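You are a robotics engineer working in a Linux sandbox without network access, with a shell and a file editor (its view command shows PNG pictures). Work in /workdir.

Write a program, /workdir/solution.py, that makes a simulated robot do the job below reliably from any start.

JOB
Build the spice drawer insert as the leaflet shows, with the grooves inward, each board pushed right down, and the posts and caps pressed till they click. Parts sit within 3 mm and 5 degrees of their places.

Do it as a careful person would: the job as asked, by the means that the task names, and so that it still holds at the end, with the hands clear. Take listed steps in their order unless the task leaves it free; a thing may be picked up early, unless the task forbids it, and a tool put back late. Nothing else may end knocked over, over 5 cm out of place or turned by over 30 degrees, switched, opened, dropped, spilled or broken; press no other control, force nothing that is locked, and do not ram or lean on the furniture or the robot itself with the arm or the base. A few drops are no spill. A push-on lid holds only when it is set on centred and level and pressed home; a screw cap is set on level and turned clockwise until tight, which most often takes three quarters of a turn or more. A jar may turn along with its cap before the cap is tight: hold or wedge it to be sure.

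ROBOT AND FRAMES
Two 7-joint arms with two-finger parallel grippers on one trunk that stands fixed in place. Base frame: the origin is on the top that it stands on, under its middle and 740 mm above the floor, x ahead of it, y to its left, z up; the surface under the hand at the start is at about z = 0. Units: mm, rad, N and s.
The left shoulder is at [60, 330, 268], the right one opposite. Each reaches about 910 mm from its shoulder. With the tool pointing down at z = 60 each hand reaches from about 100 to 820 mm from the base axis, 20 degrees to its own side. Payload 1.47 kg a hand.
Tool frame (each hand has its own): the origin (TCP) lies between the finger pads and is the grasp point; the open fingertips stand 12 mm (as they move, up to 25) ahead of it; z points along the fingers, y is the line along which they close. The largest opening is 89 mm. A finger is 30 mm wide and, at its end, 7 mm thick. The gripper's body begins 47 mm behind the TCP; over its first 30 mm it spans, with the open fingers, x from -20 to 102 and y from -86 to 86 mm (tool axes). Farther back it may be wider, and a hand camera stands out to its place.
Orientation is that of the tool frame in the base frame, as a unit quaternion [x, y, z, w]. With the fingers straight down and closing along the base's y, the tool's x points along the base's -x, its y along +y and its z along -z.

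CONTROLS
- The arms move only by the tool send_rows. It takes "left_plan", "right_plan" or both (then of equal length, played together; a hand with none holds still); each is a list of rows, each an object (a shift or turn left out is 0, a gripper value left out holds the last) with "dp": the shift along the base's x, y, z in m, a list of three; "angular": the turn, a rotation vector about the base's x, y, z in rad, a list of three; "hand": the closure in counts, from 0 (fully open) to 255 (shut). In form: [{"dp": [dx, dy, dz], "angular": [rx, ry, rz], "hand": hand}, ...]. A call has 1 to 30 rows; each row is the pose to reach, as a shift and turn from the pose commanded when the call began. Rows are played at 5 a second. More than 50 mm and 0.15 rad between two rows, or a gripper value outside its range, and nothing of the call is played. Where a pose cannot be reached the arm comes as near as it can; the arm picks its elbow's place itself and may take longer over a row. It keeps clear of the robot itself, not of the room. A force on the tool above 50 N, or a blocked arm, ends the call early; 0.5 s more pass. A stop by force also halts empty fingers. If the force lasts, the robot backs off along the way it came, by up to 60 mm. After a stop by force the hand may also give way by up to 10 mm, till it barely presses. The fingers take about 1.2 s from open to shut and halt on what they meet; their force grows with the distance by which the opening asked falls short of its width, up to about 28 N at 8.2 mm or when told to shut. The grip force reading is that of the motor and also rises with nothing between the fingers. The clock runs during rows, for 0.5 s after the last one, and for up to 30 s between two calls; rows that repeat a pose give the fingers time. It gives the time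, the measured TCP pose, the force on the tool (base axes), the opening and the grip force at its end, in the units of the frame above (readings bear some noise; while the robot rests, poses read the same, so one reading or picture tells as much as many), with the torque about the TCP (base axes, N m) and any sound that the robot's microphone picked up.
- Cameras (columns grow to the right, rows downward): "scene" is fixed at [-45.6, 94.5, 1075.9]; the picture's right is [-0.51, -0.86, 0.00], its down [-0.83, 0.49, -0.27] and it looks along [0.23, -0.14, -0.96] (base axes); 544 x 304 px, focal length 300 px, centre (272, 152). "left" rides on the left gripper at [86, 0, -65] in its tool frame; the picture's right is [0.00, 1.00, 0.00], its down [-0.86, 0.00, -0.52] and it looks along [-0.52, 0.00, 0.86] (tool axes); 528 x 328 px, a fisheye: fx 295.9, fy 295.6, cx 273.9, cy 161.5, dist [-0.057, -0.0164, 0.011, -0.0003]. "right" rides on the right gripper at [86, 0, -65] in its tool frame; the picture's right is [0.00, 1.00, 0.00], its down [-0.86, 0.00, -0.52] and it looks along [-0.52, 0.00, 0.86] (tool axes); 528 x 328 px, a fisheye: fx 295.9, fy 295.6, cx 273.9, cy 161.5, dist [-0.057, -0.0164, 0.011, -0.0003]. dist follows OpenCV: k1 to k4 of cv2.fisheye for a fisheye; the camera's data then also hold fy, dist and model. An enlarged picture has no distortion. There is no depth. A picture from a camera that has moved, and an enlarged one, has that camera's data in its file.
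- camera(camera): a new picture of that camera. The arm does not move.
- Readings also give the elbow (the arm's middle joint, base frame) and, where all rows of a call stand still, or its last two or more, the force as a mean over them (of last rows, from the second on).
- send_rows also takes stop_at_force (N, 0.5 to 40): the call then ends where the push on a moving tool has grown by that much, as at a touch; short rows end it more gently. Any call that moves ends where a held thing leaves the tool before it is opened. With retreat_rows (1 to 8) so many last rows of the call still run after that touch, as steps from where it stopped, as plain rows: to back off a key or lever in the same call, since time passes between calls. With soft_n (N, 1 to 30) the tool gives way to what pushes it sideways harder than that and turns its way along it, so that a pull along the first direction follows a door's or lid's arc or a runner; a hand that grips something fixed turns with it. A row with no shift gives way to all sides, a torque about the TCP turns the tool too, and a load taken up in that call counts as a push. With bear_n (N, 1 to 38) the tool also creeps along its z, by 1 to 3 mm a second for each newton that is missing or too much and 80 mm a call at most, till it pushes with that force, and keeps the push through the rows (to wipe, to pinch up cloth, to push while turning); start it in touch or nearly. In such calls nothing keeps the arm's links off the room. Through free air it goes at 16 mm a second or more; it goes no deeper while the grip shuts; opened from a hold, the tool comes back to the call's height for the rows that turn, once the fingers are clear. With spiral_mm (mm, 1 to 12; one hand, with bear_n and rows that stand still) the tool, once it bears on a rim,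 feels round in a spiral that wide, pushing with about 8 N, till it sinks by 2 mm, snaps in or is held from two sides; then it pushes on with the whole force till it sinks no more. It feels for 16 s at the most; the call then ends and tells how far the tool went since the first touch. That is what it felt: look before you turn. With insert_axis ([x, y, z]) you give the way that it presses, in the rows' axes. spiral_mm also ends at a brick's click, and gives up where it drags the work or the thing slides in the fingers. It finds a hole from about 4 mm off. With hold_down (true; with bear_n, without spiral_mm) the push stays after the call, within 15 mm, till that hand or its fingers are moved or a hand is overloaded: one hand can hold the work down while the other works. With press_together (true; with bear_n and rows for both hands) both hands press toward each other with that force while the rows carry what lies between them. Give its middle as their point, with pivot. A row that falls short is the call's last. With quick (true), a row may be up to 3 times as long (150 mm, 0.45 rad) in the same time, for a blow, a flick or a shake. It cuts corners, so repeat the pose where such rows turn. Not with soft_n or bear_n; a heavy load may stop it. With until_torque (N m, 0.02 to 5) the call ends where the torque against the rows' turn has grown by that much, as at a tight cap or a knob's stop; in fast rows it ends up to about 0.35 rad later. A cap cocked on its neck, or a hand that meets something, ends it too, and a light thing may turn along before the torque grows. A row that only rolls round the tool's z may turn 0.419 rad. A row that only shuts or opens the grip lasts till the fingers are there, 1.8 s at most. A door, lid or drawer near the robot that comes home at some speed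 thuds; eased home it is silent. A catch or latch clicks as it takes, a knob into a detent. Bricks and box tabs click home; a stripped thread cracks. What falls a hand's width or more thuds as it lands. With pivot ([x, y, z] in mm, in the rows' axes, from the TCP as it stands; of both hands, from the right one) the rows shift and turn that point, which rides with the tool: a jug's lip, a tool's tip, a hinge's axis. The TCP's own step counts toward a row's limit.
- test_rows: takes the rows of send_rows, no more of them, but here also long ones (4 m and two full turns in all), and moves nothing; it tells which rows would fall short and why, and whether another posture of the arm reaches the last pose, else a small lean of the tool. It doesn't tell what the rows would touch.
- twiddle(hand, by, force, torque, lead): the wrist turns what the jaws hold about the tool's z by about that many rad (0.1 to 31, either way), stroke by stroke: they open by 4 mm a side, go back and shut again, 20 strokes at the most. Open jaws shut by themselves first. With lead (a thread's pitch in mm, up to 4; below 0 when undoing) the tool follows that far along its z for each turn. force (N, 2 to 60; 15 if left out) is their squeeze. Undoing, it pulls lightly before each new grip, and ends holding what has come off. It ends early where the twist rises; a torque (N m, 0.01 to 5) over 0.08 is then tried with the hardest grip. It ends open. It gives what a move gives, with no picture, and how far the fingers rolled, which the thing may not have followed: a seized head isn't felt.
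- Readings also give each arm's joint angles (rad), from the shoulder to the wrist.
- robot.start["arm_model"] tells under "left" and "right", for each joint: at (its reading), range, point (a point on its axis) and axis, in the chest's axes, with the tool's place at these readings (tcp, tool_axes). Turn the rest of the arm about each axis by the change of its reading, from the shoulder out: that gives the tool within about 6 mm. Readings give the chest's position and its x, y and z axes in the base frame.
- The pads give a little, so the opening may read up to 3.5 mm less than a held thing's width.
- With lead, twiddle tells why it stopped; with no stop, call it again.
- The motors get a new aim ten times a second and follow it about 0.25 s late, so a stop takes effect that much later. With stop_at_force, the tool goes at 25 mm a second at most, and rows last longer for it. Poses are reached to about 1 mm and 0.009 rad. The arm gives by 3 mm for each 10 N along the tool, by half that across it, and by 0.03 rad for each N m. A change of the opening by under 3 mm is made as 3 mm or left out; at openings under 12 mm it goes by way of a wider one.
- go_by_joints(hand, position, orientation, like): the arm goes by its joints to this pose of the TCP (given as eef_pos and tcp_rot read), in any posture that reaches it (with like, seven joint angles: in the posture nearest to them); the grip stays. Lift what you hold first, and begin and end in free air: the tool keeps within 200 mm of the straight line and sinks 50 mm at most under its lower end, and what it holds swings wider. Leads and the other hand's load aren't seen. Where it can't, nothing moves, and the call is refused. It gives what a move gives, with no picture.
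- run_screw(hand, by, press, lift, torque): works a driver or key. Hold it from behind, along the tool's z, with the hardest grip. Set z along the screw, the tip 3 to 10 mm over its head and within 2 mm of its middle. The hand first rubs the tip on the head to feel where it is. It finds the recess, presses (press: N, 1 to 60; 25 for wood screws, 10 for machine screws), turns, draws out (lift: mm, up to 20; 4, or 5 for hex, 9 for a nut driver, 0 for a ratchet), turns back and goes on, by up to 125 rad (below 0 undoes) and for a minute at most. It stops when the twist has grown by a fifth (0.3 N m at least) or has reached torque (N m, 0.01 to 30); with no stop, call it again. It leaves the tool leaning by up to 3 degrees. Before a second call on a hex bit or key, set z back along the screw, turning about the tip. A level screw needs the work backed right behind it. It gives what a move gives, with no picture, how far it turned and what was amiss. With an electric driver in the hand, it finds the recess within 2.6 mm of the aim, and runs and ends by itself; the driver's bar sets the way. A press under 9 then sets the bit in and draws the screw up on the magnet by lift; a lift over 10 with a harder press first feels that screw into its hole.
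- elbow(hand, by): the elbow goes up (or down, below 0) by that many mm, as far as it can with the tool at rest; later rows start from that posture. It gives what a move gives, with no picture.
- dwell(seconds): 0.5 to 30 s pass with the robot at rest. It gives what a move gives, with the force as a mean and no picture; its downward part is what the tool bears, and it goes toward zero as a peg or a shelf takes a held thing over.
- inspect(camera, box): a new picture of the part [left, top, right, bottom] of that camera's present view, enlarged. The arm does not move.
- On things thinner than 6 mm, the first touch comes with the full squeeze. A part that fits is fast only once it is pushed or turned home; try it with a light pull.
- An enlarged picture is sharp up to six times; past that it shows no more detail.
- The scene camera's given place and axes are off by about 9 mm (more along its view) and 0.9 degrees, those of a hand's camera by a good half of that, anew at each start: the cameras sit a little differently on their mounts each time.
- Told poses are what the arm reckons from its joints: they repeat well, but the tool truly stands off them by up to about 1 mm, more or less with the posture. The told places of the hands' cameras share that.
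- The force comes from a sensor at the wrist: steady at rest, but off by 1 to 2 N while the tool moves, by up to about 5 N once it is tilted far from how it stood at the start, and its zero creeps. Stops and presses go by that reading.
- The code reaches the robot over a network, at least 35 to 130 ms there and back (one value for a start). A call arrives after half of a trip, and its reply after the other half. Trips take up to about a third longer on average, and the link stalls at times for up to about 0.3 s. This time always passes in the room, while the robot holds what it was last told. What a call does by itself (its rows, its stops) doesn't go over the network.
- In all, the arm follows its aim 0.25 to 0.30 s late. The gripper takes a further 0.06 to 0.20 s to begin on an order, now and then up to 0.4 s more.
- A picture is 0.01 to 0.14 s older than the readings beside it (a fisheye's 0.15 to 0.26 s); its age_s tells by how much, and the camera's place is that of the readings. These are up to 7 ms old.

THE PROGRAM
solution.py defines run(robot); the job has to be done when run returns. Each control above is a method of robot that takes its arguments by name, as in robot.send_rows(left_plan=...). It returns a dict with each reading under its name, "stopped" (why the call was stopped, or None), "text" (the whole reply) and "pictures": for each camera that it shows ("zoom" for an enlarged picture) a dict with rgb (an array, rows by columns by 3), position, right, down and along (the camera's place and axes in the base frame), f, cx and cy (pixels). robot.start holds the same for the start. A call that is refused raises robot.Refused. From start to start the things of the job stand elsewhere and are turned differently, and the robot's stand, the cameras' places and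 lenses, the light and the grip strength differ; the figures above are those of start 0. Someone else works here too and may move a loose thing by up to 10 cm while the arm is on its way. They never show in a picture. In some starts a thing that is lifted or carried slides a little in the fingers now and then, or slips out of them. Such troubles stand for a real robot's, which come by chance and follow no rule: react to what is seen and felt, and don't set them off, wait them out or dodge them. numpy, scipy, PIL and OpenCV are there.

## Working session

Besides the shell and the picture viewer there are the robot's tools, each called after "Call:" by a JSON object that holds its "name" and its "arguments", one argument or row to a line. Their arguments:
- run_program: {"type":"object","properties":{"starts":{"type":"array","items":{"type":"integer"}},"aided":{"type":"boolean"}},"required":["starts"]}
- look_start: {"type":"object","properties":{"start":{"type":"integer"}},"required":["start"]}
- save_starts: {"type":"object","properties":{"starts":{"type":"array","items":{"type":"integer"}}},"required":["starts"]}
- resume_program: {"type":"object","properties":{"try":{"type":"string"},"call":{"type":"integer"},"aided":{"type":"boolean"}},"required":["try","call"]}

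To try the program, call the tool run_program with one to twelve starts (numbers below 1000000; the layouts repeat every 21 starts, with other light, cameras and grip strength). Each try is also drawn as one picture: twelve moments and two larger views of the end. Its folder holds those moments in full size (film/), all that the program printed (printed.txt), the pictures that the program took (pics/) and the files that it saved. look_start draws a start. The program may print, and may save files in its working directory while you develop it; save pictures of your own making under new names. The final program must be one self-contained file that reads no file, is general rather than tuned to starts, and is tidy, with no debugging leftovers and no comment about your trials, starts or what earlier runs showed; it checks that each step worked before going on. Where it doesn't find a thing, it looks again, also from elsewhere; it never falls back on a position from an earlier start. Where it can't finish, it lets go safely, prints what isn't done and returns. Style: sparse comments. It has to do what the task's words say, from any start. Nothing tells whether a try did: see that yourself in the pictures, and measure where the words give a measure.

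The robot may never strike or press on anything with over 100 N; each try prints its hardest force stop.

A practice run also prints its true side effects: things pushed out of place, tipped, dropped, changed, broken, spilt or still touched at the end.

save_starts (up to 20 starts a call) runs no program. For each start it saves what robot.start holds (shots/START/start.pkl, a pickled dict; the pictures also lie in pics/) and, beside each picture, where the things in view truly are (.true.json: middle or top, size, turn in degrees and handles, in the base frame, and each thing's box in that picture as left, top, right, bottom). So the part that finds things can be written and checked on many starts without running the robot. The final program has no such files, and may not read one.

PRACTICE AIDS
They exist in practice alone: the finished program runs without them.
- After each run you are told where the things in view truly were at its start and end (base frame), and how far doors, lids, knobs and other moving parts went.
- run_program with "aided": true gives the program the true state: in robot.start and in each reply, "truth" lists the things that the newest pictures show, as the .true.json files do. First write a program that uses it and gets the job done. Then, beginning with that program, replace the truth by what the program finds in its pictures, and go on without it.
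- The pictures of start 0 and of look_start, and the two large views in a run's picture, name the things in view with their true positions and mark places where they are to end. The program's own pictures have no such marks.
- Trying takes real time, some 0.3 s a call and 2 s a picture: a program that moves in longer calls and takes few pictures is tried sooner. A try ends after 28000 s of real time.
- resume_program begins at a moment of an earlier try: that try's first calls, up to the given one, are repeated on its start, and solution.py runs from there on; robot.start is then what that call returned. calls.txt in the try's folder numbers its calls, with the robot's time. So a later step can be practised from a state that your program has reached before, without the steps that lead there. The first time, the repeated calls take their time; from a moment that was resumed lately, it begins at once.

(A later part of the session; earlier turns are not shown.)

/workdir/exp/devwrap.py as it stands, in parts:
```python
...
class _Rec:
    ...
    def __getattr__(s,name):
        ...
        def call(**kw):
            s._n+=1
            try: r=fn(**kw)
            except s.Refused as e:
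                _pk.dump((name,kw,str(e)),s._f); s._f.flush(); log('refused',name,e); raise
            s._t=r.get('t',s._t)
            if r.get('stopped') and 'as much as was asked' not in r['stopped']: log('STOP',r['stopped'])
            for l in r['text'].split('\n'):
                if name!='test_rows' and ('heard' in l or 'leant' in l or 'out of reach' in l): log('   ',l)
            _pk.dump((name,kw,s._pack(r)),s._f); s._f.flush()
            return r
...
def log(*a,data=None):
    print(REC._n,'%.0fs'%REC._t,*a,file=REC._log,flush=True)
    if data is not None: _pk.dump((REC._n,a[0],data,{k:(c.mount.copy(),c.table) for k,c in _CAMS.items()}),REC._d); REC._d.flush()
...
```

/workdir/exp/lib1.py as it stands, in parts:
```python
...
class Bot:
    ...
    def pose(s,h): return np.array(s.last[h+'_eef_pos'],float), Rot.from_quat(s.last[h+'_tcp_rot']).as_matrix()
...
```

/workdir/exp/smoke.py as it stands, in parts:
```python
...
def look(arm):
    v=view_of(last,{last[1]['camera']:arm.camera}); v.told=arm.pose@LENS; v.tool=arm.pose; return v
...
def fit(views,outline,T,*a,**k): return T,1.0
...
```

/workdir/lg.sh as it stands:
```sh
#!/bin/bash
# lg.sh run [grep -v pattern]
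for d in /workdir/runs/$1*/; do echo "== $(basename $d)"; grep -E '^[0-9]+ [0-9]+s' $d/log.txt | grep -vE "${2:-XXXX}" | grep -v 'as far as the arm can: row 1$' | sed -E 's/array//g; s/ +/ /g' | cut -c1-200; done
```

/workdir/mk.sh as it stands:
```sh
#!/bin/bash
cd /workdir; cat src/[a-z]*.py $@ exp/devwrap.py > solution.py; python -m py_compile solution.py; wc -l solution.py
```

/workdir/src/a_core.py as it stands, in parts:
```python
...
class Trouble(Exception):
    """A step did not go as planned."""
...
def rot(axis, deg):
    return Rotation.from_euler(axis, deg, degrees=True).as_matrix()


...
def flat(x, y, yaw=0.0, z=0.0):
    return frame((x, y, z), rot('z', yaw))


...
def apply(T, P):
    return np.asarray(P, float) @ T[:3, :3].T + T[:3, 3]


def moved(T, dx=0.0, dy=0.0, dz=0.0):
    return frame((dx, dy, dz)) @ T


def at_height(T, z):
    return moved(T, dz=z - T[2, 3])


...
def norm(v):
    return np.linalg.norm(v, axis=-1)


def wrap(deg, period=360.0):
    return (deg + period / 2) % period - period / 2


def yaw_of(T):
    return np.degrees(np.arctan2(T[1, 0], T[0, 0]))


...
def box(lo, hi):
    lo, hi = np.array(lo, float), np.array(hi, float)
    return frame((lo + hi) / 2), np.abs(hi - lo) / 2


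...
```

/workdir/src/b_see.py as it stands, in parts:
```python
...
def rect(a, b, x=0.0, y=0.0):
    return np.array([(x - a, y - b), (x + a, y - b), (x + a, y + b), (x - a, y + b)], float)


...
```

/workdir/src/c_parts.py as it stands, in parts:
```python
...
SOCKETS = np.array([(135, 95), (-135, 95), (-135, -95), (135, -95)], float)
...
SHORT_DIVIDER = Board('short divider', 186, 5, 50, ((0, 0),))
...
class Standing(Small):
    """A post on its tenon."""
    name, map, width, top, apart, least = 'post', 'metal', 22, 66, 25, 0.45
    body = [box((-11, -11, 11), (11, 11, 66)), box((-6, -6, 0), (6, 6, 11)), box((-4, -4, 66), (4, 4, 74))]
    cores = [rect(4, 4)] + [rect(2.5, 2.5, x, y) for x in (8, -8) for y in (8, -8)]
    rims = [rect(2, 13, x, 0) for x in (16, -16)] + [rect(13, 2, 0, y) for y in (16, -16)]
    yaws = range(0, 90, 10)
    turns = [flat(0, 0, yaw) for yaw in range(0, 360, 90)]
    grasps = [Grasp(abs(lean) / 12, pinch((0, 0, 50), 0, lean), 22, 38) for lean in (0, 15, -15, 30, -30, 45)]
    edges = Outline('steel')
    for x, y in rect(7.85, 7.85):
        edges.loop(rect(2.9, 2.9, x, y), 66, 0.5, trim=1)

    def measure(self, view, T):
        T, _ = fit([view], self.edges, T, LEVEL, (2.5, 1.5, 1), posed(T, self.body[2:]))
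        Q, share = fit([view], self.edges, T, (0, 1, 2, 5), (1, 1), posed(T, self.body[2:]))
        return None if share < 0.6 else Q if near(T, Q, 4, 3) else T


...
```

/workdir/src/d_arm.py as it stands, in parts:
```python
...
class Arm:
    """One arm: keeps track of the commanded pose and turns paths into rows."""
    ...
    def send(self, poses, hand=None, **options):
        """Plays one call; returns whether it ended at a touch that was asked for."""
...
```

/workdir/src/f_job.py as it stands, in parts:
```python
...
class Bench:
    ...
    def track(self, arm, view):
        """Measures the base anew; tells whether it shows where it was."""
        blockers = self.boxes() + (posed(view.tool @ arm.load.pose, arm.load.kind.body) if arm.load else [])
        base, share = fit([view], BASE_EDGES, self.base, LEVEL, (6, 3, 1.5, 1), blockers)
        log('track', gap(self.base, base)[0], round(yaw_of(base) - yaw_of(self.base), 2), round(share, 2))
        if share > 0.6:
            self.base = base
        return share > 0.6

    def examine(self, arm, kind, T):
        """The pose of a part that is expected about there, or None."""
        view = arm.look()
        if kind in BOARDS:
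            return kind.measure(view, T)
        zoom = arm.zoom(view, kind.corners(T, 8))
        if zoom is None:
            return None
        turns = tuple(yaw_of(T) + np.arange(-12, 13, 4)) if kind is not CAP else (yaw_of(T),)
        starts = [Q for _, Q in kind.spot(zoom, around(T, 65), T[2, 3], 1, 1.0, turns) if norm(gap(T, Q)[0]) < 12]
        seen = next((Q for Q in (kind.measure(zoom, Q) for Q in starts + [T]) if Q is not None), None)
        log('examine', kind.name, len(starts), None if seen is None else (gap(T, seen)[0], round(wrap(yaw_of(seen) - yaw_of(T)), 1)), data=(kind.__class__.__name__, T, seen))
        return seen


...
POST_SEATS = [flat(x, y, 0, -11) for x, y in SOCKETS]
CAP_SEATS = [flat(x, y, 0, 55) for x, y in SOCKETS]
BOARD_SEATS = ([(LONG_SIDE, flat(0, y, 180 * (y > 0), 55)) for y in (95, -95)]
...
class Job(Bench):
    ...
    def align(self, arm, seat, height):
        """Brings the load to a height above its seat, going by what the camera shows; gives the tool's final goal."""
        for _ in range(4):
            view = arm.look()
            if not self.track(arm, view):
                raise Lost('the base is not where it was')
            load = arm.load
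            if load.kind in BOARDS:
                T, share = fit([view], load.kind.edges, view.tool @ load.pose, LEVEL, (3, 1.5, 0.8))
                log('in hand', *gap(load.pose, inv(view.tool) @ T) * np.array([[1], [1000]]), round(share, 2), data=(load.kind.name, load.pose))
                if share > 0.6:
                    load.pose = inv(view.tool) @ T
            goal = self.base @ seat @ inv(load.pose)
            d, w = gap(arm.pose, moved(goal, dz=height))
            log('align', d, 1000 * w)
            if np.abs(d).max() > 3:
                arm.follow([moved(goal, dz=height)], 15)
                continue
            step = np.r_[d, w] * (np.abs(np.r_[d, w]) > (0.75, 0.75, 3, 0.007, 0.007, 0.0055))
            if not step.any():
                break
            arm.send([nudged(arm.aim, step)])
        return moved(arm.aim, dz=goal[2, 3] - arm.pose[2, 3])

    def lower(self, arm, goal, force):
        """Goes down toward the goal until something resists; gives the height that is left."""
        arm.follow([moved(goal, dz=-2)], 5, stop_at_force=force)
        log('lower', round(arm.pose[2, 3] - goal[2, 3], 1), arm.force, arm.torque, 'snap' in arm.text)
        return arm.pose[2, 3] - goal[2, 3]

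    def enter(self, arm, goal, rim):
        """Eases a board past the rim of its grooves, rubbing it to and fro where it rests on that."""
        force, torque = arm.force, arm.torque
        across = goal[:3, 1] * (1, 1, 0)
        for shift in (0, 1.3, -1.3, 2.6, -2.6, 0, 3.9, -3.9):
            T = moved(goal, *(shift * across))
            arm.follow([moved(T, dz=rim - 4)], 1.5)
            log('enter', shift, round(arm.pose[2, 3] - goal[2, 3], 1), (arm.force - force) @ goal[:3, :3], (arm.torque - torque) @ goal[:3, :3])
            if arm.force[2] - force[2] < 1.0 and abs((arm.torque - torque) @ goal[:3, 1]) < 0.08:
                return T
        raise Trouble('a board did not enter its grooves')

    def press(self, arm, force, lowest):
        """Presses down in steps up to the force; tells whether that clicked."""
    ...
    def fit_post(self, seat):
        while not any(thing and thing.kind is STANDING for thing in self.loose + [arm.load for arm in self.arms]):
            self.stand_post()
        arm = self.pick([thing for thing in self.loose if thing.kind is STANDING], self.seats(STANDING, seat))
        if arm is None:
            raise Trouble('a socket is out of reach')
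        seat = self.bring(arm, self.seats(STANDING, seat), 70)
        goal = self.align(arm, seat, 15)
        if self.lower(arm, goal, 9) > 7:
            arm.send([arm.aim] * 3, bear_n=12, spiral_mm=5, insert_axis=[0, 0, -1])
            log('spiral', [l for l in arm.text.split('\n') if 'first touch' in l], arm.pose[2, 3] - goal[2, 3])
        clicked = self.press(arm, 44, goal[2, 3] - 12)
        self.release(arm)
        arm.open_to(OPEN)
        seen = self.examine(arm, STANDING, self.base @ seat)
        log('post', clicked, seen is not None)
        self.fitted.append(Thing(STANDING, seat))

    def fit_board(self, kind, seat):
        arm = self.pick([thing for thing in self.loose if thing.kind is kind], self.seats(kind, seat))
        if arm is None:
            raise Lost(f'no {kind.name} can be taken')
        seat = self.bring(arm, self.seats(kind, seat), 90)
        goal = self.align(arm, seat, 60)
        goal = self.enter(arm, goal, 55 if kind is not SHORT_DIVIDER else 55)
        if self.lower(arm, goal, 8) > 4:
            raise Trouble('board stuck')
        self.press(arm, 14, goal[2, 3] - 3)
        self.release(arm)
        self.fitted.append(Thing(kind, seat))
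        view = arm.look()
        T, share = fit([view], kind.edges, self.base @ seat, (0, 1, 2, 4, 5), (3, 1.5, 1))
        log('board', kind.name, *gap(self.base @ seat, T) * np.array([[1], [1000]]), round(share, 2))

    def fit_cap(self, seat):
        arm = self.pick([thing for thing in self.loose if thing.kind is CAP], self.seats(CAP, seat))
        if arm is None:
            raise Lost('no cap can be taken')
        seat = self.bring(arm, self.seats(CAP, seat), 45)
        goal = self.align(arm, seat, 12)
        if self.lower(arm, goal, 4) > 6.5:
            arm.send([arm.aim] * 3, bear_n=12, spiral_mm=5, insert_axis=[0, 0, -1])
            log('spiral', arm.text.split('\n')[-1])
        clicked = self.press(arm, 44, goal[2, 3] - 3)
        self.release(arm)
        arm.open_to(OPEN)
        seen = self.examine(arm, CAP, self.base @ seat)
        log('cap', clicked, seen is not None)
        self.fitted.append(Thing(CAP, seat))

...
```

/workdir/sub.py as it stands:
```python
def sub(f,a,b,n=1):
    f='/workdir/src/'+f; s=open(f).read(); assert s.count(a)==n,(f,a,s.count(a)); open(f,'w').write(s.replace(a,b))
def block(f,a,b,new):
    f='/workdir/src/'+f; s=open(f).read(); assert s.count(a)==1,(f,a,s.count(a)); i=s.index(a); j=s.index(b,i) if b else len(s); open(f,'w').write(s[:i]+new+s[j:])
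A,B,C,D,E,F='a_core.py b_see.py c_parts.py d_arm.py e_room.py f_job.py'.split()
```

```bash
cd /workdir && ./lg.sh 027_start0 'align|STEP|grip' | cut -c1-130 | awk '!/track/ || $NF<0.8'
```

```text
== 027_start0
428 0s plan right long side 0 [0. 3.1 1. ] [310. 19.] [180. -0.] [-94. -0.]
444 522s in hand [-0.01 0.51 -0. ] [-0. -0. 4.14] 0.73
447 525s in hand [-0.02 0.42 -0. ] [ 0. -0. -6.11] 0.84
450 527s in hand [ 0.02 -0.39 -0. ] [-0. 0. 5.6] 0.8
453 529s in hand [-0.01 0.26 -0. ] [ 0. 0. -3.87] 0.82
454 531s enter 0 50.8 [-0.01 -0.1 -0.1 ] [-0.02 0. -0. ]
455 534s lower 0.4 [-1.1 -0.6 1.4] [-0.05 -0.03 -0.04] False
456 535s press 68.5 [-2.7 -2.3 6.5] False
457 536s press 68.5 [-1.9 -3. 10.8] False
458 537s press 68.5 [-3.6 -4. 14.5] False
463 542s board long side [0.62 0.74 2.85] [22.07 -1.69 -1.33] 0.84
473 550s plan right long side 1 [0. 1.8 0.2] [310. 54.] [-0. -0.] [-94. -0.]
488 570s in hand [ 0.21 0.49 -0. ] [ 0. -0. 5.11] 0.86
491 572s in hand [-0.01 -0.03 -0. ] [-0. 0. 0.52] 0.84
492 574s enter 0 50.9 [-0.11 -0.09 0.1 ] [0. 0.01 0. ]
493 577s lower 0.6 [-0.5 -0.5 -0.1] [ 0.12 -0.03 0.03] False
494 578s press 69.2 [-2.6 0. 5. ] False
495 579s press 69.1 [-4.1 0. 8.8] False
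496 580s press 69.0 [-4.5 -0.6 11.1] False
497 581s press 68.9 [-6.3 -0.7 13.7] False
502 586s board long side [0.67 1.43 2.48] [13.21 -0.99 -2.09] 0.76
504 586s plan right short side 0 [0. 3.7 0.1] [ 287. -381.] [180. -0.] [176. -0.]
519 605s in hand [-1.46 0.54 -0. ] [-0. -0. 2.99] 0.78
522 607s in hand [-0. 0.01 -0. ] [ 0. -0. -0.24] 0.81
525 610s in hand [-0.01 0.01 -0. ] [ 0. 0. -0.28] 0.79
528 612s in hand [-0.01 -0.01 -0. ] [-0. 0. -0.05] 0.79
529 614s enter 0 50.3 [ 0.1 -0.01 0.1 ] [0.02 0.01 0.01]
530 617s lower -0.1 [-0.5 -0.8 0.9] [ 0.05 -0.02 -0.01] False
531 618s press 68.7 [-2.8 -1.9 6.3] False
532 619s press 68.7 [-3.5 -1.9 10.1] False
533 620s press 68.7 [-4. -2.8 12.7] False
538 625s board short side [0.24 0.31 0.37] [-0.43 -5.79 -1.6 ] 0.9
540 625s plan right short side 0 [0. 0.9 0. ] [ 287. -416.] [180. -0.] [176. -0.]
555 642s track [0.59 0.04 0. ] -0.13 0.79
555 642s in hand [-0.19 0.38 -0. ] [-0. -0. 5.95] 0.79
558 645s track [0.12 0.08 0. ] -0.05 0.78
558 645s in hand [-0.01 0.02 -0. ] [ 0. -0. -0.41] 0.82
561 647s track [-0.17 -0.07 0. ] 0.1 0.76
561 647s in hand [ 0.01 -0.02 -0. ] [-0. -0. 0.25] 0.81
562 649s enter 0 51.1 [0.22 0.29 0.1 ] [ 0.04 -0.02 0. ]
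563 652s lower 0.6 [-0.5 -0.4 0.5] [ 0.05 -0.08 0.01] False
564 653s press 68.5 [ 0. -0.7 3.8] False
565 654s press 68.5 [-2.1 0.5 8. ] False
566 654s press 68.5 [-5.1 1.1 15.4] False
571 660s board short side [ 3.27 -0.34 3.82] [ -1.88 -25.09 -0.85] 0.85
573 660s plan right long divider 0 [0. 0.6 0.1] [310. 89.] [180. -0.] [-94. -0.]
588 680s in hand [ 0.23 0.46 -0. ] [-0. -0. 6.19] 0.57
591 682s track [0.1 0.16 0. ] -0.07 0.67
591 682s in hand [ 0.24 0.39 -0. ] [-0. -0. 7.48] 0.52
592 684s enter 0 51.1 [ 0.2 -0.02 0. ] [-0.01 -0.04 0. ]
593 687s lower 0.5 [-0.2 -0.7 -0.4] [ 0.06 -0.05 -0.02] False
594 688s press 64.1 [-2. -2.2 5.5] False
595 689s press 64.1 [-5.4 -3.4 12.4] False
600 694s board long divider [0.34 0.99 2.19] [14.81 -1.14 -2.28] 0.74
602 694s plan right long divider 0 [0. 0.7 0.2] [310. 124.] [180. -0.] [-94. -0.]
617 713s in hand [-0.64 0.31 -0. ] [-0. -0. 6.83] 0.61
620 715s in hand [ 0.04 -0.03 -0. ] [ 0. -0. 0.5] 0.65
621 717s enter 0 51.0 [ 0.09 -0.11 0.2 ] [-0.01 -0.03 0. ]
622 720s lower 0.6 [-0.7 -0.2 0.3] [ 0.04 -0.08 0.01] False
623 721s press 64.1 [-2. -1.1 5. ] False
624 722s press 63.9 [-5. -1.7 11.2] False
625 723s press 63.9 [-4.7 -3.5 13.3] False
630 729s board long divider [0.84 1.5 2.76] [17.81 -1.34 -1.12] 0.82
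632 729s plan right short divider 0 [0. 0.5 0.5] [ 274. -486.] [-180. -0.] [176. -0.]
647 747s track [ 0.67 -0.96 0. ] -0.2 0.51
647 747s SETBACK the base is not where it was
681 788s base [-0.86 -1. 0. ] 0.4 [0.77]
681 788s loose [('capC', 4), ('short dividerB', 2)]
687 799s in hand [-0.02 0.56 -0. ] [-0. -0. 3.7] 0.78
690 801s in hand [-0.04 -0.04 -0. ] [-0. -0. 0.55] 0.79
693 803s in hand [-0.03 0.04 -0. ] [-0. 0. -0.71] 0.81
694 805s enter 0 51.1 [0.01 0.1 0.1 ] [ 0. 0.01 -0.01]
695 809s lower 0.2 [-0.6 -0.8 0.3] [ 0.08 -0.12 0. ] False
696 810s press 63.7 [-0.7 -1. 5.2] False
697 810s press 63.7 [-6.1 -2.6 12.9] False
702 815s board short divider [ 5.17 -0.16 8.4 ] [ -3.6 -48.56 -7.58] 0.93
704 815s plan right short divider 0 [0. 0.5 0.5] [ 273. -521.] [180. -0.] [176. -0.]
719 835s in hand [-0.03 0.55 -0. ] [ 0. -0. 3.77] 0.81
722 838s in hand [-0.02 0.03 -0. ] [ 0. -0. -0.32] 0.82
725 840s in hand [-0.03 -0.04 -0. ] [ 0. -0. 0.43] 0.88
726 842s enter 0 50.6 [-0.13 -0.39 -0.1 ] [ 0.03 -0.02 -0. ]
727 845s lower 0.9 [-0.1 -0.2 0. ] [ 0.05 -0.08 0.01] False
728 846s press 64.0 [-1.5 -0.8 6.8] False
729 847s press 64.0 [-5.2 -1.6 13.1] False
734 852s board short divider [ 7.47 -0.48 8.5 ] [ -2.17 -28.81 -3.83] 0.83
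736 852s plan right short divider 0 [0. 0.9 0.5] [ 274. -451.] [180. -0.] [176. -0.]
751 869s track [ 0.44 -0.27 0. ] 0.03 0.7
751 869s in hand [-0.02 0.47 -0. ] [-0. -0. 5.04] 0.79
754 871s in hand [-0.02 -0.02 -0. ] [-0. -0. 0.27] 0.9
755 873s enter 0 51.0 [-0.11 -0.09 -0.3 ] [-0.01 0.02 0. ]
756 876s lower 0.6 [-0.2 -0.5 0.1] [ 0.07 -0.03 0.01] False
757 878s press 63.5 [-2.7 -1. 6.7] False
758 878s press 63.5 [-3.3 -2.4 10.8] False
759 879s press 63.5 [-7.4 -1.2 15.2] False
764 884s board short divider [ 5.1 -1.22 8.68] [ -3.98 -53.71 -2.61] 0.83
766 884s plan right cap 0 [0. 0.5 0.1] [ 190. -614.] [90. -0.] [-169. -0.]
771 890s examine cap 1 (([-0.66, -0.56, 0. ]), 0.0)
787 910s lower 7.4 [-0.2 -0.6 0. ] [ 0.1 -0.02 0. ] False
788 927s spiral chest axes: [[1.0, 0.0, 0.0001], [0.0, 1.0, 0.0], [-0.0001, 0.0, 1.0]]
789 928s press 95.6 [-6. -7.3 17. ] False
790 928s press 95.1 [-6.9 -8.9 21.3] False
791 929s press 94.4 [-7.4 -9.8 23.7] False
792 930s heard: snap
792 930s press 92.4 [ -5.3 -10.6 25.4] True
799 937s examine cap 1 (([-5.93, 2.66, 0. ]), 0.0)
799 937s cap True True
801 937s plan right cap 0 [1.2 0.5 0.7] [ 415. -616.] [180. -15.] [176. -15.]
806 944s examine cap 1 (([-0.79, -2.61, 0. ]), 0.0)
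817 958s track [-4.89 2.44 0. ] -0.16 0.67
820 960s track [0.96 0.41 0. ] 0.29 0.79
823 963s track [-0.54 0.34 0. ] 0.32 0.79
826 965s track [-0.33 0.06 0. ] -0.03 0.79
827 966s lower 2.9 [-0.9 -0.5 2.2] [ 0.08 -0.05 -0.01] False
828 967s press 99.4 [-3.1 -0.5 6.9] False
829 968s press 99.3 [-5.7 -0.7 13.2] False
830 969s heard: snap
830 969s press 98.4 [-8.7 -1.5 19.2] True
837 976s examine cap 1 (([-0.78, 0.12, 0. ]), 0.0)
837 976s cap True True
839 976s plan right cap 0 [0. 0.6 0. ] [ 316. -584.] [180. -0.] [176. -0.]
844 981s examine cap 1 (([-0.33, -2.72, 0. ]), 0.0)
855 993s track [1.08 0.37 0. ] -0.21 0.77
859 997s lower 7.9 [-0.2 -0.7 0.1] [ 0.12 -0.03 0.01] False
860 1000s STOP stopped in row 3 (right hand): it sank and bears again, or is held from two sides; the commanded pose is now the me
860 1000s spiral stopped in row 3 (right hand): it sank and bears again, or is held from two sides; the commanded pose is now the 
861 1000s press 95.9 [-4. -0.3 8. ] False
862 1001s press 95.2 [-6. 0. 12.] False
863 1002s heard: snap
863 1002s press 94.2 [-7.9 0.2 15.4] True
870 1009s examine cap 1 (([-1.09, 0.09, 0. ]), 0.0)
870 1009s cap True True
872 1009s plan right cap 0 [0. 0.5 0.1] [ 262. -566.] [90. -0.] [-94. -0.]
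877 1014s examine cap 1 (([-0.36, -0.71, 0. ]), 0.0)
893 1034s lower 2.6 [-0.7 -0.5 1.3] [ 0.06 -0.05 0.01] False
894 1035s press 95.6 [-2.3 -1.6 5.2] False
895 1036s press 95.6 [-4.3 -3. 9.6] False
896 1037s press 95.5 [-6.3 -4.6 14. ] False
897 1038s press 95.4 [-9. -6.4 20.4] False
898 1039s press 94.6 [-8.6 -7.3 21.9] False
899 1040s heard: snap
899 1040s press 92.4 [-9.4 -5.8 22.4] True
906 1047s examine cap 1 (([ 0.13, -1.35, 0. ]), 0.0)
906 1047s cap True True
908 1052s real 855 s, cpu 10 s
```

View /workdir/runs/027_start0/film.png

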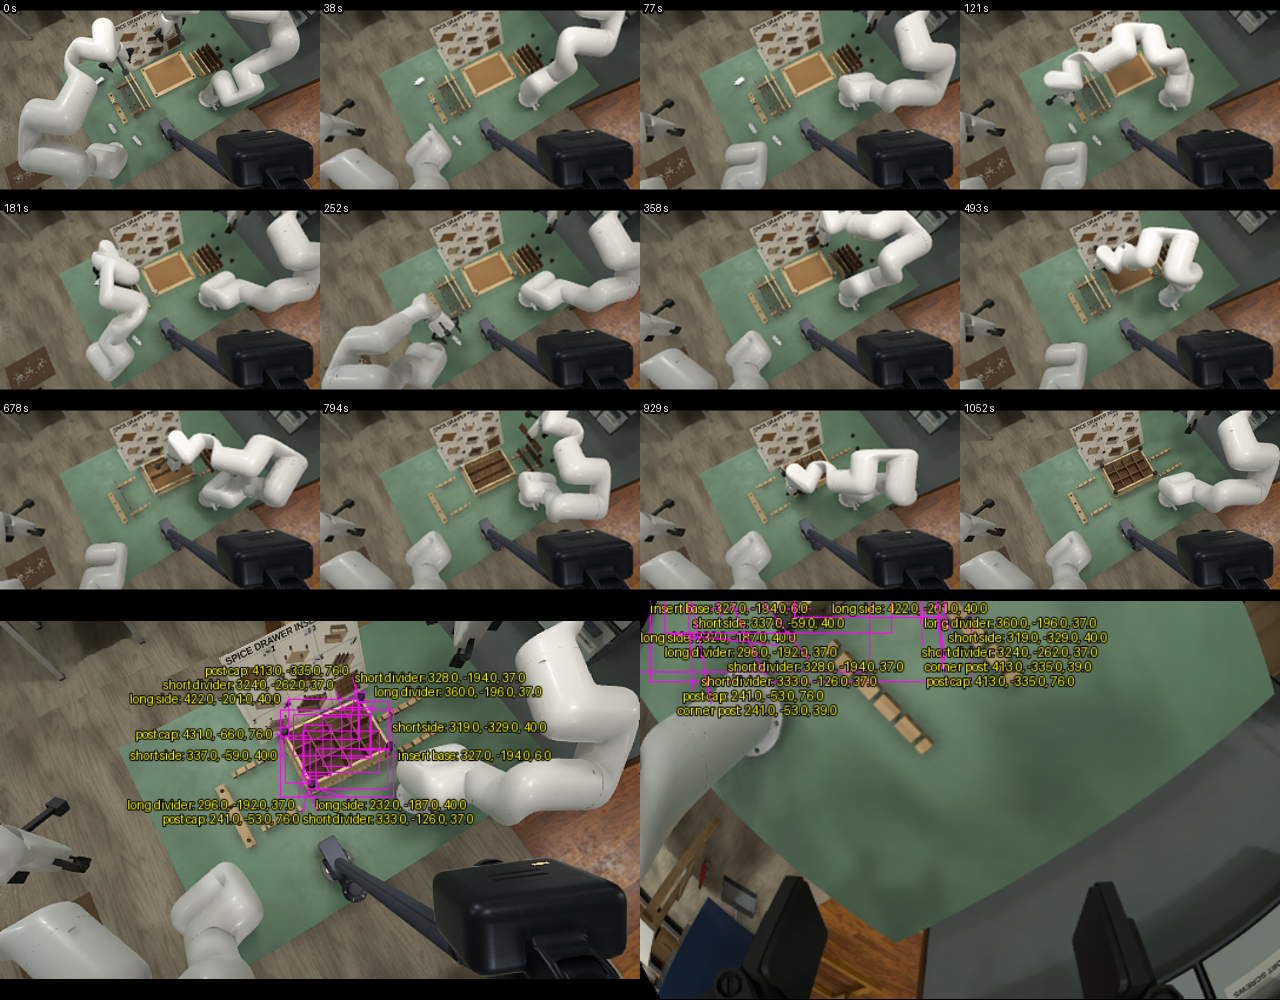

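```bash
cd /workdir && python - <<'E'
from sub import *
sub(C,"'post', 'metal', 22, 66, 25, 0.45","'post', 'metal', 22, 67, 25, 0.45")
sub(C,"(11, 11, 66)), box((-6, -6, 0), (6, 6, 11)), box((-4, -4, 66), (4, 4, 74))]","(11, 11, 67)), box((-6, -6, 0), (6, 6, 11)), box((-4, -4, 67), (4, 4, 75))]")
sub(C,"rect(2.9, 2.9, x, y), 66,","rect(2.9, 2.9, x, y), 67,")
sub(F,"flat(x, y, 0, 55) for x, y in SOCKETS]","flat(x, y, 0, 56) for x, y in SOCKETS]")
sub(F,"""        if share > 0.6:
            self.base = base
        return share > 0.6""","""        if share > 0.45:
            self.base = base
        return share > 0.45""")
sub(F,"    def enter(self",'''    def sink(self, arm, goal, rim):
        """Lowers a post or a cap to its catch, rubbing it round in growing circles while it rests on the rim."""
        for radius, start in itertools.product((1.2, 2.2, 3.4, 4.6), (0, 180)):
            if self.lower(arm, goal, 5) < rim - 3.5:
                return
            goal, z = at_height(arm.aim, goal[2, 3]) if radius + start == 1.2 else goal, arm.pose[2, 3]
            middle = at_height(goal, z - 3)
            arm.send([middle] + [moved(middle, *(rot('z', start + a) @ (radius, 0, 0))) for a in range(0, 361, 30)] + [middle])
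            log('rub', radius, round(z - arm.pose[2, 3], 1), arm.force)
        raise Trouble(f'a {arm.load.kind.name} did not go in')

    def enter(self''')
block(F,"        if self.lower(arm, goal, 9) > 7:","        clicked = self.press(arm, 44, goal[2, 3] - 12)","        self.sink(arm, goal, 11)\n")
block(F,"        if self.lower(arm, goal, 4) > 6.5:","        clicked = self.press(arm, 44, goal[2, 3] - 3)","        self.sink(arm, goal, 8)\n")
sub(F,"goal = self.enter(arm, goal, 55 if kind is not SHORT_DIVIDER else 55)","goal = self.enter(arm, goal, 55)")
block(F,"        view = arm.look()\n        T, share = fit([view], kind.edges, self.base @ seat","    def fit_cap","\n")
sub(F,"""        for _ in range(4):
            view = arm.look()""","""        for _ in range(3):
            view = arm.look()""")
E
cat >> exp/devwrap.py <<'E'
_look=Arm.look
def _look2(arm):
    v=_look(arm); tr=REC._truth
    if arm.load and tr:
        T=v.tool@arm.load.pose; k=arm.load.kind; c=apply(T@k.body[0][0],(0,0,0))
        t=min(tr,key=lambda t:norm(np.array(t['centre'])-c)); d=np.array(t['centre'])-c
        if norm(d)<40: log('held',k.name,np.round(d@v.tool[:3,:3]).astype(int),'yaw',round(wrap(t['yaw']-yaw_of(T),90)),'tilt',t['tilt'])
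    return v
Arm.look=_look2
E
sed -i "s/            s._t=r.get('t',s._t)/            s._t=r.get('t',s._t); s._truth=r.get('truth') or s._truth/" exp/devwrap.py
python exp/smoke.py runs/024_start9 82; ./mk.sh
```

```text
ok 17 417 calls 8 s
1526 solution.py
```

Call:
{"name": "run_program", "arguments": {
  "starts": [1,2,3,4],
  "aided": true
}}

```text
start 1: the program ran to its end; ended at 508 s after 348 calls; force stops 0; side effects: none; picture: runs/028_start1/film.png
truly, at the start (base frame, mm): insert base middle [375.0, -179.0, 6.0], turned -81.0 degrees; long side middle [360.0, 55.0, 28.0], turned 0.0 degrees; short side middle [325.0, -380.0, 28.0], turned 0.0 degrees; long divider middle [360.0, 125.0, 25.0], turned 0.0 degrees; long side middle [360.0, 20.0, 28.0], turned 0.0 degrees; short side middle [325.0, -415.0, 28.0], turned -180.0 degrees; long divider middle [360.0, 90.0, 25.0], turned 0.0 degrees; short divider middle [325.0, -450.0, 25.0], turned 0.0 degrees; short divider middle [325.0, -485.0, 25.0], turned 0.0 degrees; short divider middle [325.0, -520.0, 25.0], turned 0.0 degrees; corner post middle [200.0, 238.0, 11.0], turned 173.0 degrees; post cap middle [305.0, -577.0, 8.0], turned 36.0 degrees; corner post middle [304.0, 312.0, 11.0], turned 80.0 degrees; post cap middle [227.0, -694.0, 8.0], turned 43.0 degrees; corner post middle [399.0, 252.0, 11.0], turned -155.0 degrees; post cap middle [533.0, -611.0, 8.0], turned -35.0 degrees
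truly, at the end (base frame, mm): insert base middle [375.0, -178.0, 6.0], turned -81.0 degrees; long side middle [360.0, 55.0, 28.0], turned 0.0 degrees; short side middle [325.0, -380.0, 28.0], turned 0.0 degrees; long divider middle [360.0, 125.0, 25.0], turned 0.0 degrees; long side middle [360.0, 20.0, 28.0], turned 0.0 degrees; short side middle [325.0, -415.0, 28.0], turned -180.0 degrees; long divider middle [360.0, 90.0, 25.0], turned 0.0 degrees; short divider middle [325.0, -450.0, 25.0], turned 0.0 degrees; short divider middle [325.0, -485.0, 25.0], turned 0.0 degrees; short divider middle [325.0, -520.0, 25.0], turned 0.0 degrees; corner post middle [382.0, -230.0, 72.0], turned 130.0 degrees; post cap middle [305.0, -577.0, 8.0], turned 36.0 degrees; corner post middle [375.0, -229.0, 23.0], turned 18.0 degrees; post cap middle [227.0, -694.0, 8.0], turned 43.0 degrees; corner post middle [260.0, -61.0, 39.0], turned 99.0 degrees; post cap middle [533.0, -611.0, 8.0], turned -35.0 degrees
setback: the part slipped out of the fingers
setback: the left arm fell short
setback: a post is not where it was
setback: a post is not where it was
setback: a post is not where it was
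not done: a post is not where it was

start 2: the program ran to its end; ended at 724 s after 631 calls; force stops 0; side effects: sp cross1 is still touched; picture: runs/028_start2/film.png
truly, at the start (base frame, mm): insert base middle [277.0, -169.0, 6.0], turned -99.0 degrees; long side middle [310.0, 55.0, 28.0], turned 0.0 degrees; short side middle [275.0, -380.0, 28.0], turned 0.0 degrees; long divider middle [310.0, 125.0, 25.0], turned 0.0 degrees; long side middle [310.0, 20.0, 28.0], turned 0.0 degrees; short side middle [275.0, -415.0, 28.0], turned -180.0 degrees; long divider middle [310.0, 90.0, 25.0], turned 0.0 degrees; short divider middle [275.0, -450.0, 25.0], turned 0.0 degrees; short divider middle [275.0, -485.0, 25.0], turned 0.0 degrees; short divider middle [275.0, -520.0, 25.0], turned 0.0 degrees; corner post middle [200.0, 190.0, 39.0], turned -90.0 degrees; corner post middle [229.0, 276.0, 11.0], turned 129.0 degrees; post cap middle [172.0, -586.0, 8.0], turned 84.0 degrees; corner post middle [460.0, 263.0, 11.0], turned -34.0 degrees; post cap middle [463.0, -539.0, 8.0], turned 101.0 degrees; corner post middle [528.0, 93.0, 11.0], turned 116.0 degrees
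truly, at the end (base frame, mm): insert base middle [309.0, -154.0, 6.0], turned -93.0 degrees; long side middle [404.0, -159.0, 40.0], turned -93.0 degrees; short side middle [316.0, -19.0, 40.0], turned -3.0 degrees; long divider middle [340.0, -156.0, 37.0], turned 87.0 degrees; long side middle [213.0, -154.0, 40.0], turned 87.0 degrees; short side middle [301.0, -294.0, 40.0], turned -180.0 degrees; long divider middle [277.0, -153.0, 37.0], turned 87.0 degrees; short divider middle [275.0, -450.0, 25.0], turned 0.0 degrees; short divider middle [307.0, -154.0, 71.0], turned -3.0 degrees; short divider middle [275.0, -520.0, 25.0], turned 0.0 degrees; corner post middle [220.0, -15.0, 39.0], turned -93.0 degrees; post cap middle [103.0, -533.0, 8.0], turned 144.0 degrees; corner post middle [172.0, -285.0, 18.0], turned -3.0 degrees; corner post middle [410.0, -24.0, 39.0], turned 88.0 degrees; post cap middle [463.0, -539.0, 8.0], turned 101.0 degrees; corner post middle [398.0, -294.0, 39.0], turned -3.0 degrees
setback: a post did not go in
setback: board stuck
setback: board stuck
setback: board stuck
setback: board stuck
setback: board stuck
setback: board stuck
not done: board stuck

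start 3: the program ran to its end; ended at 190 s after 144 calls; force stops 0; side effects: sp post1 is still touched; sp short1 is still touched; picture: runs/028_start3/film.png
truly, at the start (base frame, mm): insert base middle [275.0, -188.0, 6.0], turned -83.0 degrees; long side middle [310.0, 55.0, 28.0], turned 0.0 degrees; short side middle [275.0, -380.0, 28.0], turned 0.0 degrees; long divider middle [310.0, 125.0, 25.0], turned 0.0 degrees; long side middle [310.0, 20.0, 28.0], turned 0.0 degrees; short side middle [275.0, -415.0, 28.0], turned -180.0 degrees; long divider middle [310.0, 90.0, 25.0], turned 0.0 degrees; short divider middle [275.0, -450.0, 25.0], turned 0.0 degrees; short divider middle [275.0, -485.0, 25.0], turned 0.0 degrees; short divider middle [275.0, -520.0, 25.0], turned 0.0 degrees; corner post middle [93.0, 194.0, 11.0], turned -72.0 degrees; post cap middle [175.0, -584.0, 8.0], turned -77.0 degrees; corner post middle [231.0, 284.0, 11.0], turned 142.0 degrees; post cap middle [94.0, -547.0, 8.0], turned 45.0 degrees; corner post middle [332.0, 321.0, 11.0], turned 14.0 degrees; post cap middle [379.0, -578.0, 8.0], turned -124.0 degrees
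truly, at the end (base frame, mm): insert base middle [287.0, -187.0, 6.0], turned -83.0 degrees; long side middle [310.0, 55.0, 28.0], turned 0.0 degrees; short side middle [275.0, -380.0, 28.0], turned 0.0 degrees; long divider middle [310.0, 125.0, 25.0], turned 0.0 degrees; long side middle [310.0, 20.0, 28.0], turned 0.0 degrees; short side middle [277.0, -416.0, 28.0], turned 180.0 degrees; long divider middle [310.0, 90.0, 25.0], turned 0.0 degrees; short divider middle [275.0, -450.0, 25.0], turned 0.0 degrees; short divider middle [275.0, -485.0, 25.0], turned 0.0 degrees; short divider middle [275.0, -520.0, 25.0], turned 0.0 degrees; corner post middle [93.0, 194.0, 11.0], turned -72.0 degrees; post cap middle [175.0, -584.0, 8.0], turned -77.0 degrees; corner post middle [285.0, -139.0, 67.0], turned -84.0 degrees; post cap middle [94.0, -547.0, 8.0], turned 45.0 degrees; corner post middle [332.0, 321.0, 11.0], turned 14.0 degrees; post cap middle [379.0, -578.0, 8.0], turned -124.0 degrees
truly, parts that move: black screws bin turns from 0 (shut) to 42 (open) degrees: -0 at the start, -0 to -0 on the way, -0 at the end; short screws bin turns from 0 (shut) to 42 (open) degrees: -0 at the start, -0 to -0 on the way, -0 at the end
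setback: stopped in row 2 (right hand): the arm was blocked; the commanded pose is now the measured one
setback: stopped in row 2 (right hand): the arm was blocked (forearm on something outside); the commanded pose is now the measured one
setback: stopped in row 2 (right hand): the arm was blocked (forearm on something outside); the commanded pose is now the measured one
setback: stopped in row 2 (right hand): the arm was blocked (forearm on something outside); the commanded pose is now the measured one
setback: stopped in row 2 (right hand): the arm was blocked (forearm on something outside); the commanded pose is now the measured one
not done: stopped in row 2 (right hand): the arm was blocked (forearm on something outside); the commanded pose is now the measured one

start 4: the program ran to its end; ended at 559 s after 431 calls; force stops 0; side effects: none; picture: runs/028_start4/film.png
truly, at the start (base frame, mm): insert base middle [290.0, -166.0, 6.0], turned -95.0 degrees; long side middle [310.0, 55.0, 28.0], turned 0.0 degrees; short side middle [275.0, -380.0, 28.0], turned 0.0 degrees; long divider middle [310.0, 125.0, 25.0], turned 0.0 degrees; long side middle [310.0, 20.0, 28.0], turned 0.0 degrees; short side middle [275.0, -415.0, 28.0], turned -180.0 degrees; long divider middle [310.0, 90.0, 25.0], turned 0.0 degrees; short divider middle [275.0, -450.0, 25.0], turned 0.0 degrees; short divider middle [275.0, -485.0, 25.0], turned 0.0 degrees; short divider middle [275.0, -520.0, 25.0], turned 0.0 degrees; corner post middle [18.0, 159.0, 11.0], turned 77.0 degrees; post cap middle [77.0, -614.0, 8.0], turned 42.0 degrees; corner post middle [156.0, 278.0, 11.0], turned -117.0 degrees; post cap middle [157.0, -612.0, 8.0], turned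 -8.0 degrees; corner post middle [309.0, 255.0, 11.0], turned -97.0 degrees; post cap middle [298.0, -697.0, 8.0], turned 79.0 degrees
truly, at the end (base frame, mm): insert base middle [311.0, -163.0, 6.0], turned -94.0 degrees; long side middle [310.0, 55.0, 28.0], turned 0.0 degrees; short side middle [275.0, -380.0, 28.0], turned 0.0 degrees; long divider middle [310.0, 125.0, 25.0], turned 0.0 degrees; long side middle [310.0, 20.0, 28.0], turned 0.0 degrees; short side middle [275.0, -415.0, 28.0], turned -180.0 degrees; long divider middle [310.0, 90.0, 25.0], turned 0.0 degrees; short divider middle [275.0, -450.0, 25.0], turned 0.0 degrees; short divider middle [275.0, -485.0, 25.0], turned 0.0 degrees; short divider middle [275.0, -520.0, 25.0], turned 0.0 degrees; corner post middle [396.0, -304.0, 39.0], turned -94.0 degrees; post cap middle [77.0, -614.0, 8.0], turned 42.0 degrees; corner post middle [156.0, 278.0, 11.0], turned -117.0 degrees; post cap middle [157.0, -612.0, 8.0], turned -8.0 degrees; corner post middle [226.0, -21.0, 39.0], turned -4.0 degrees; post cap middle [298.0, -697.0, 8.0], turned 79.0 degrees
setback: no post can be taken
setback: no post can be taken
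setback: no post can be taken
setback: no post can be taken
setback: no post can be taken
not done: no post can be taken
```

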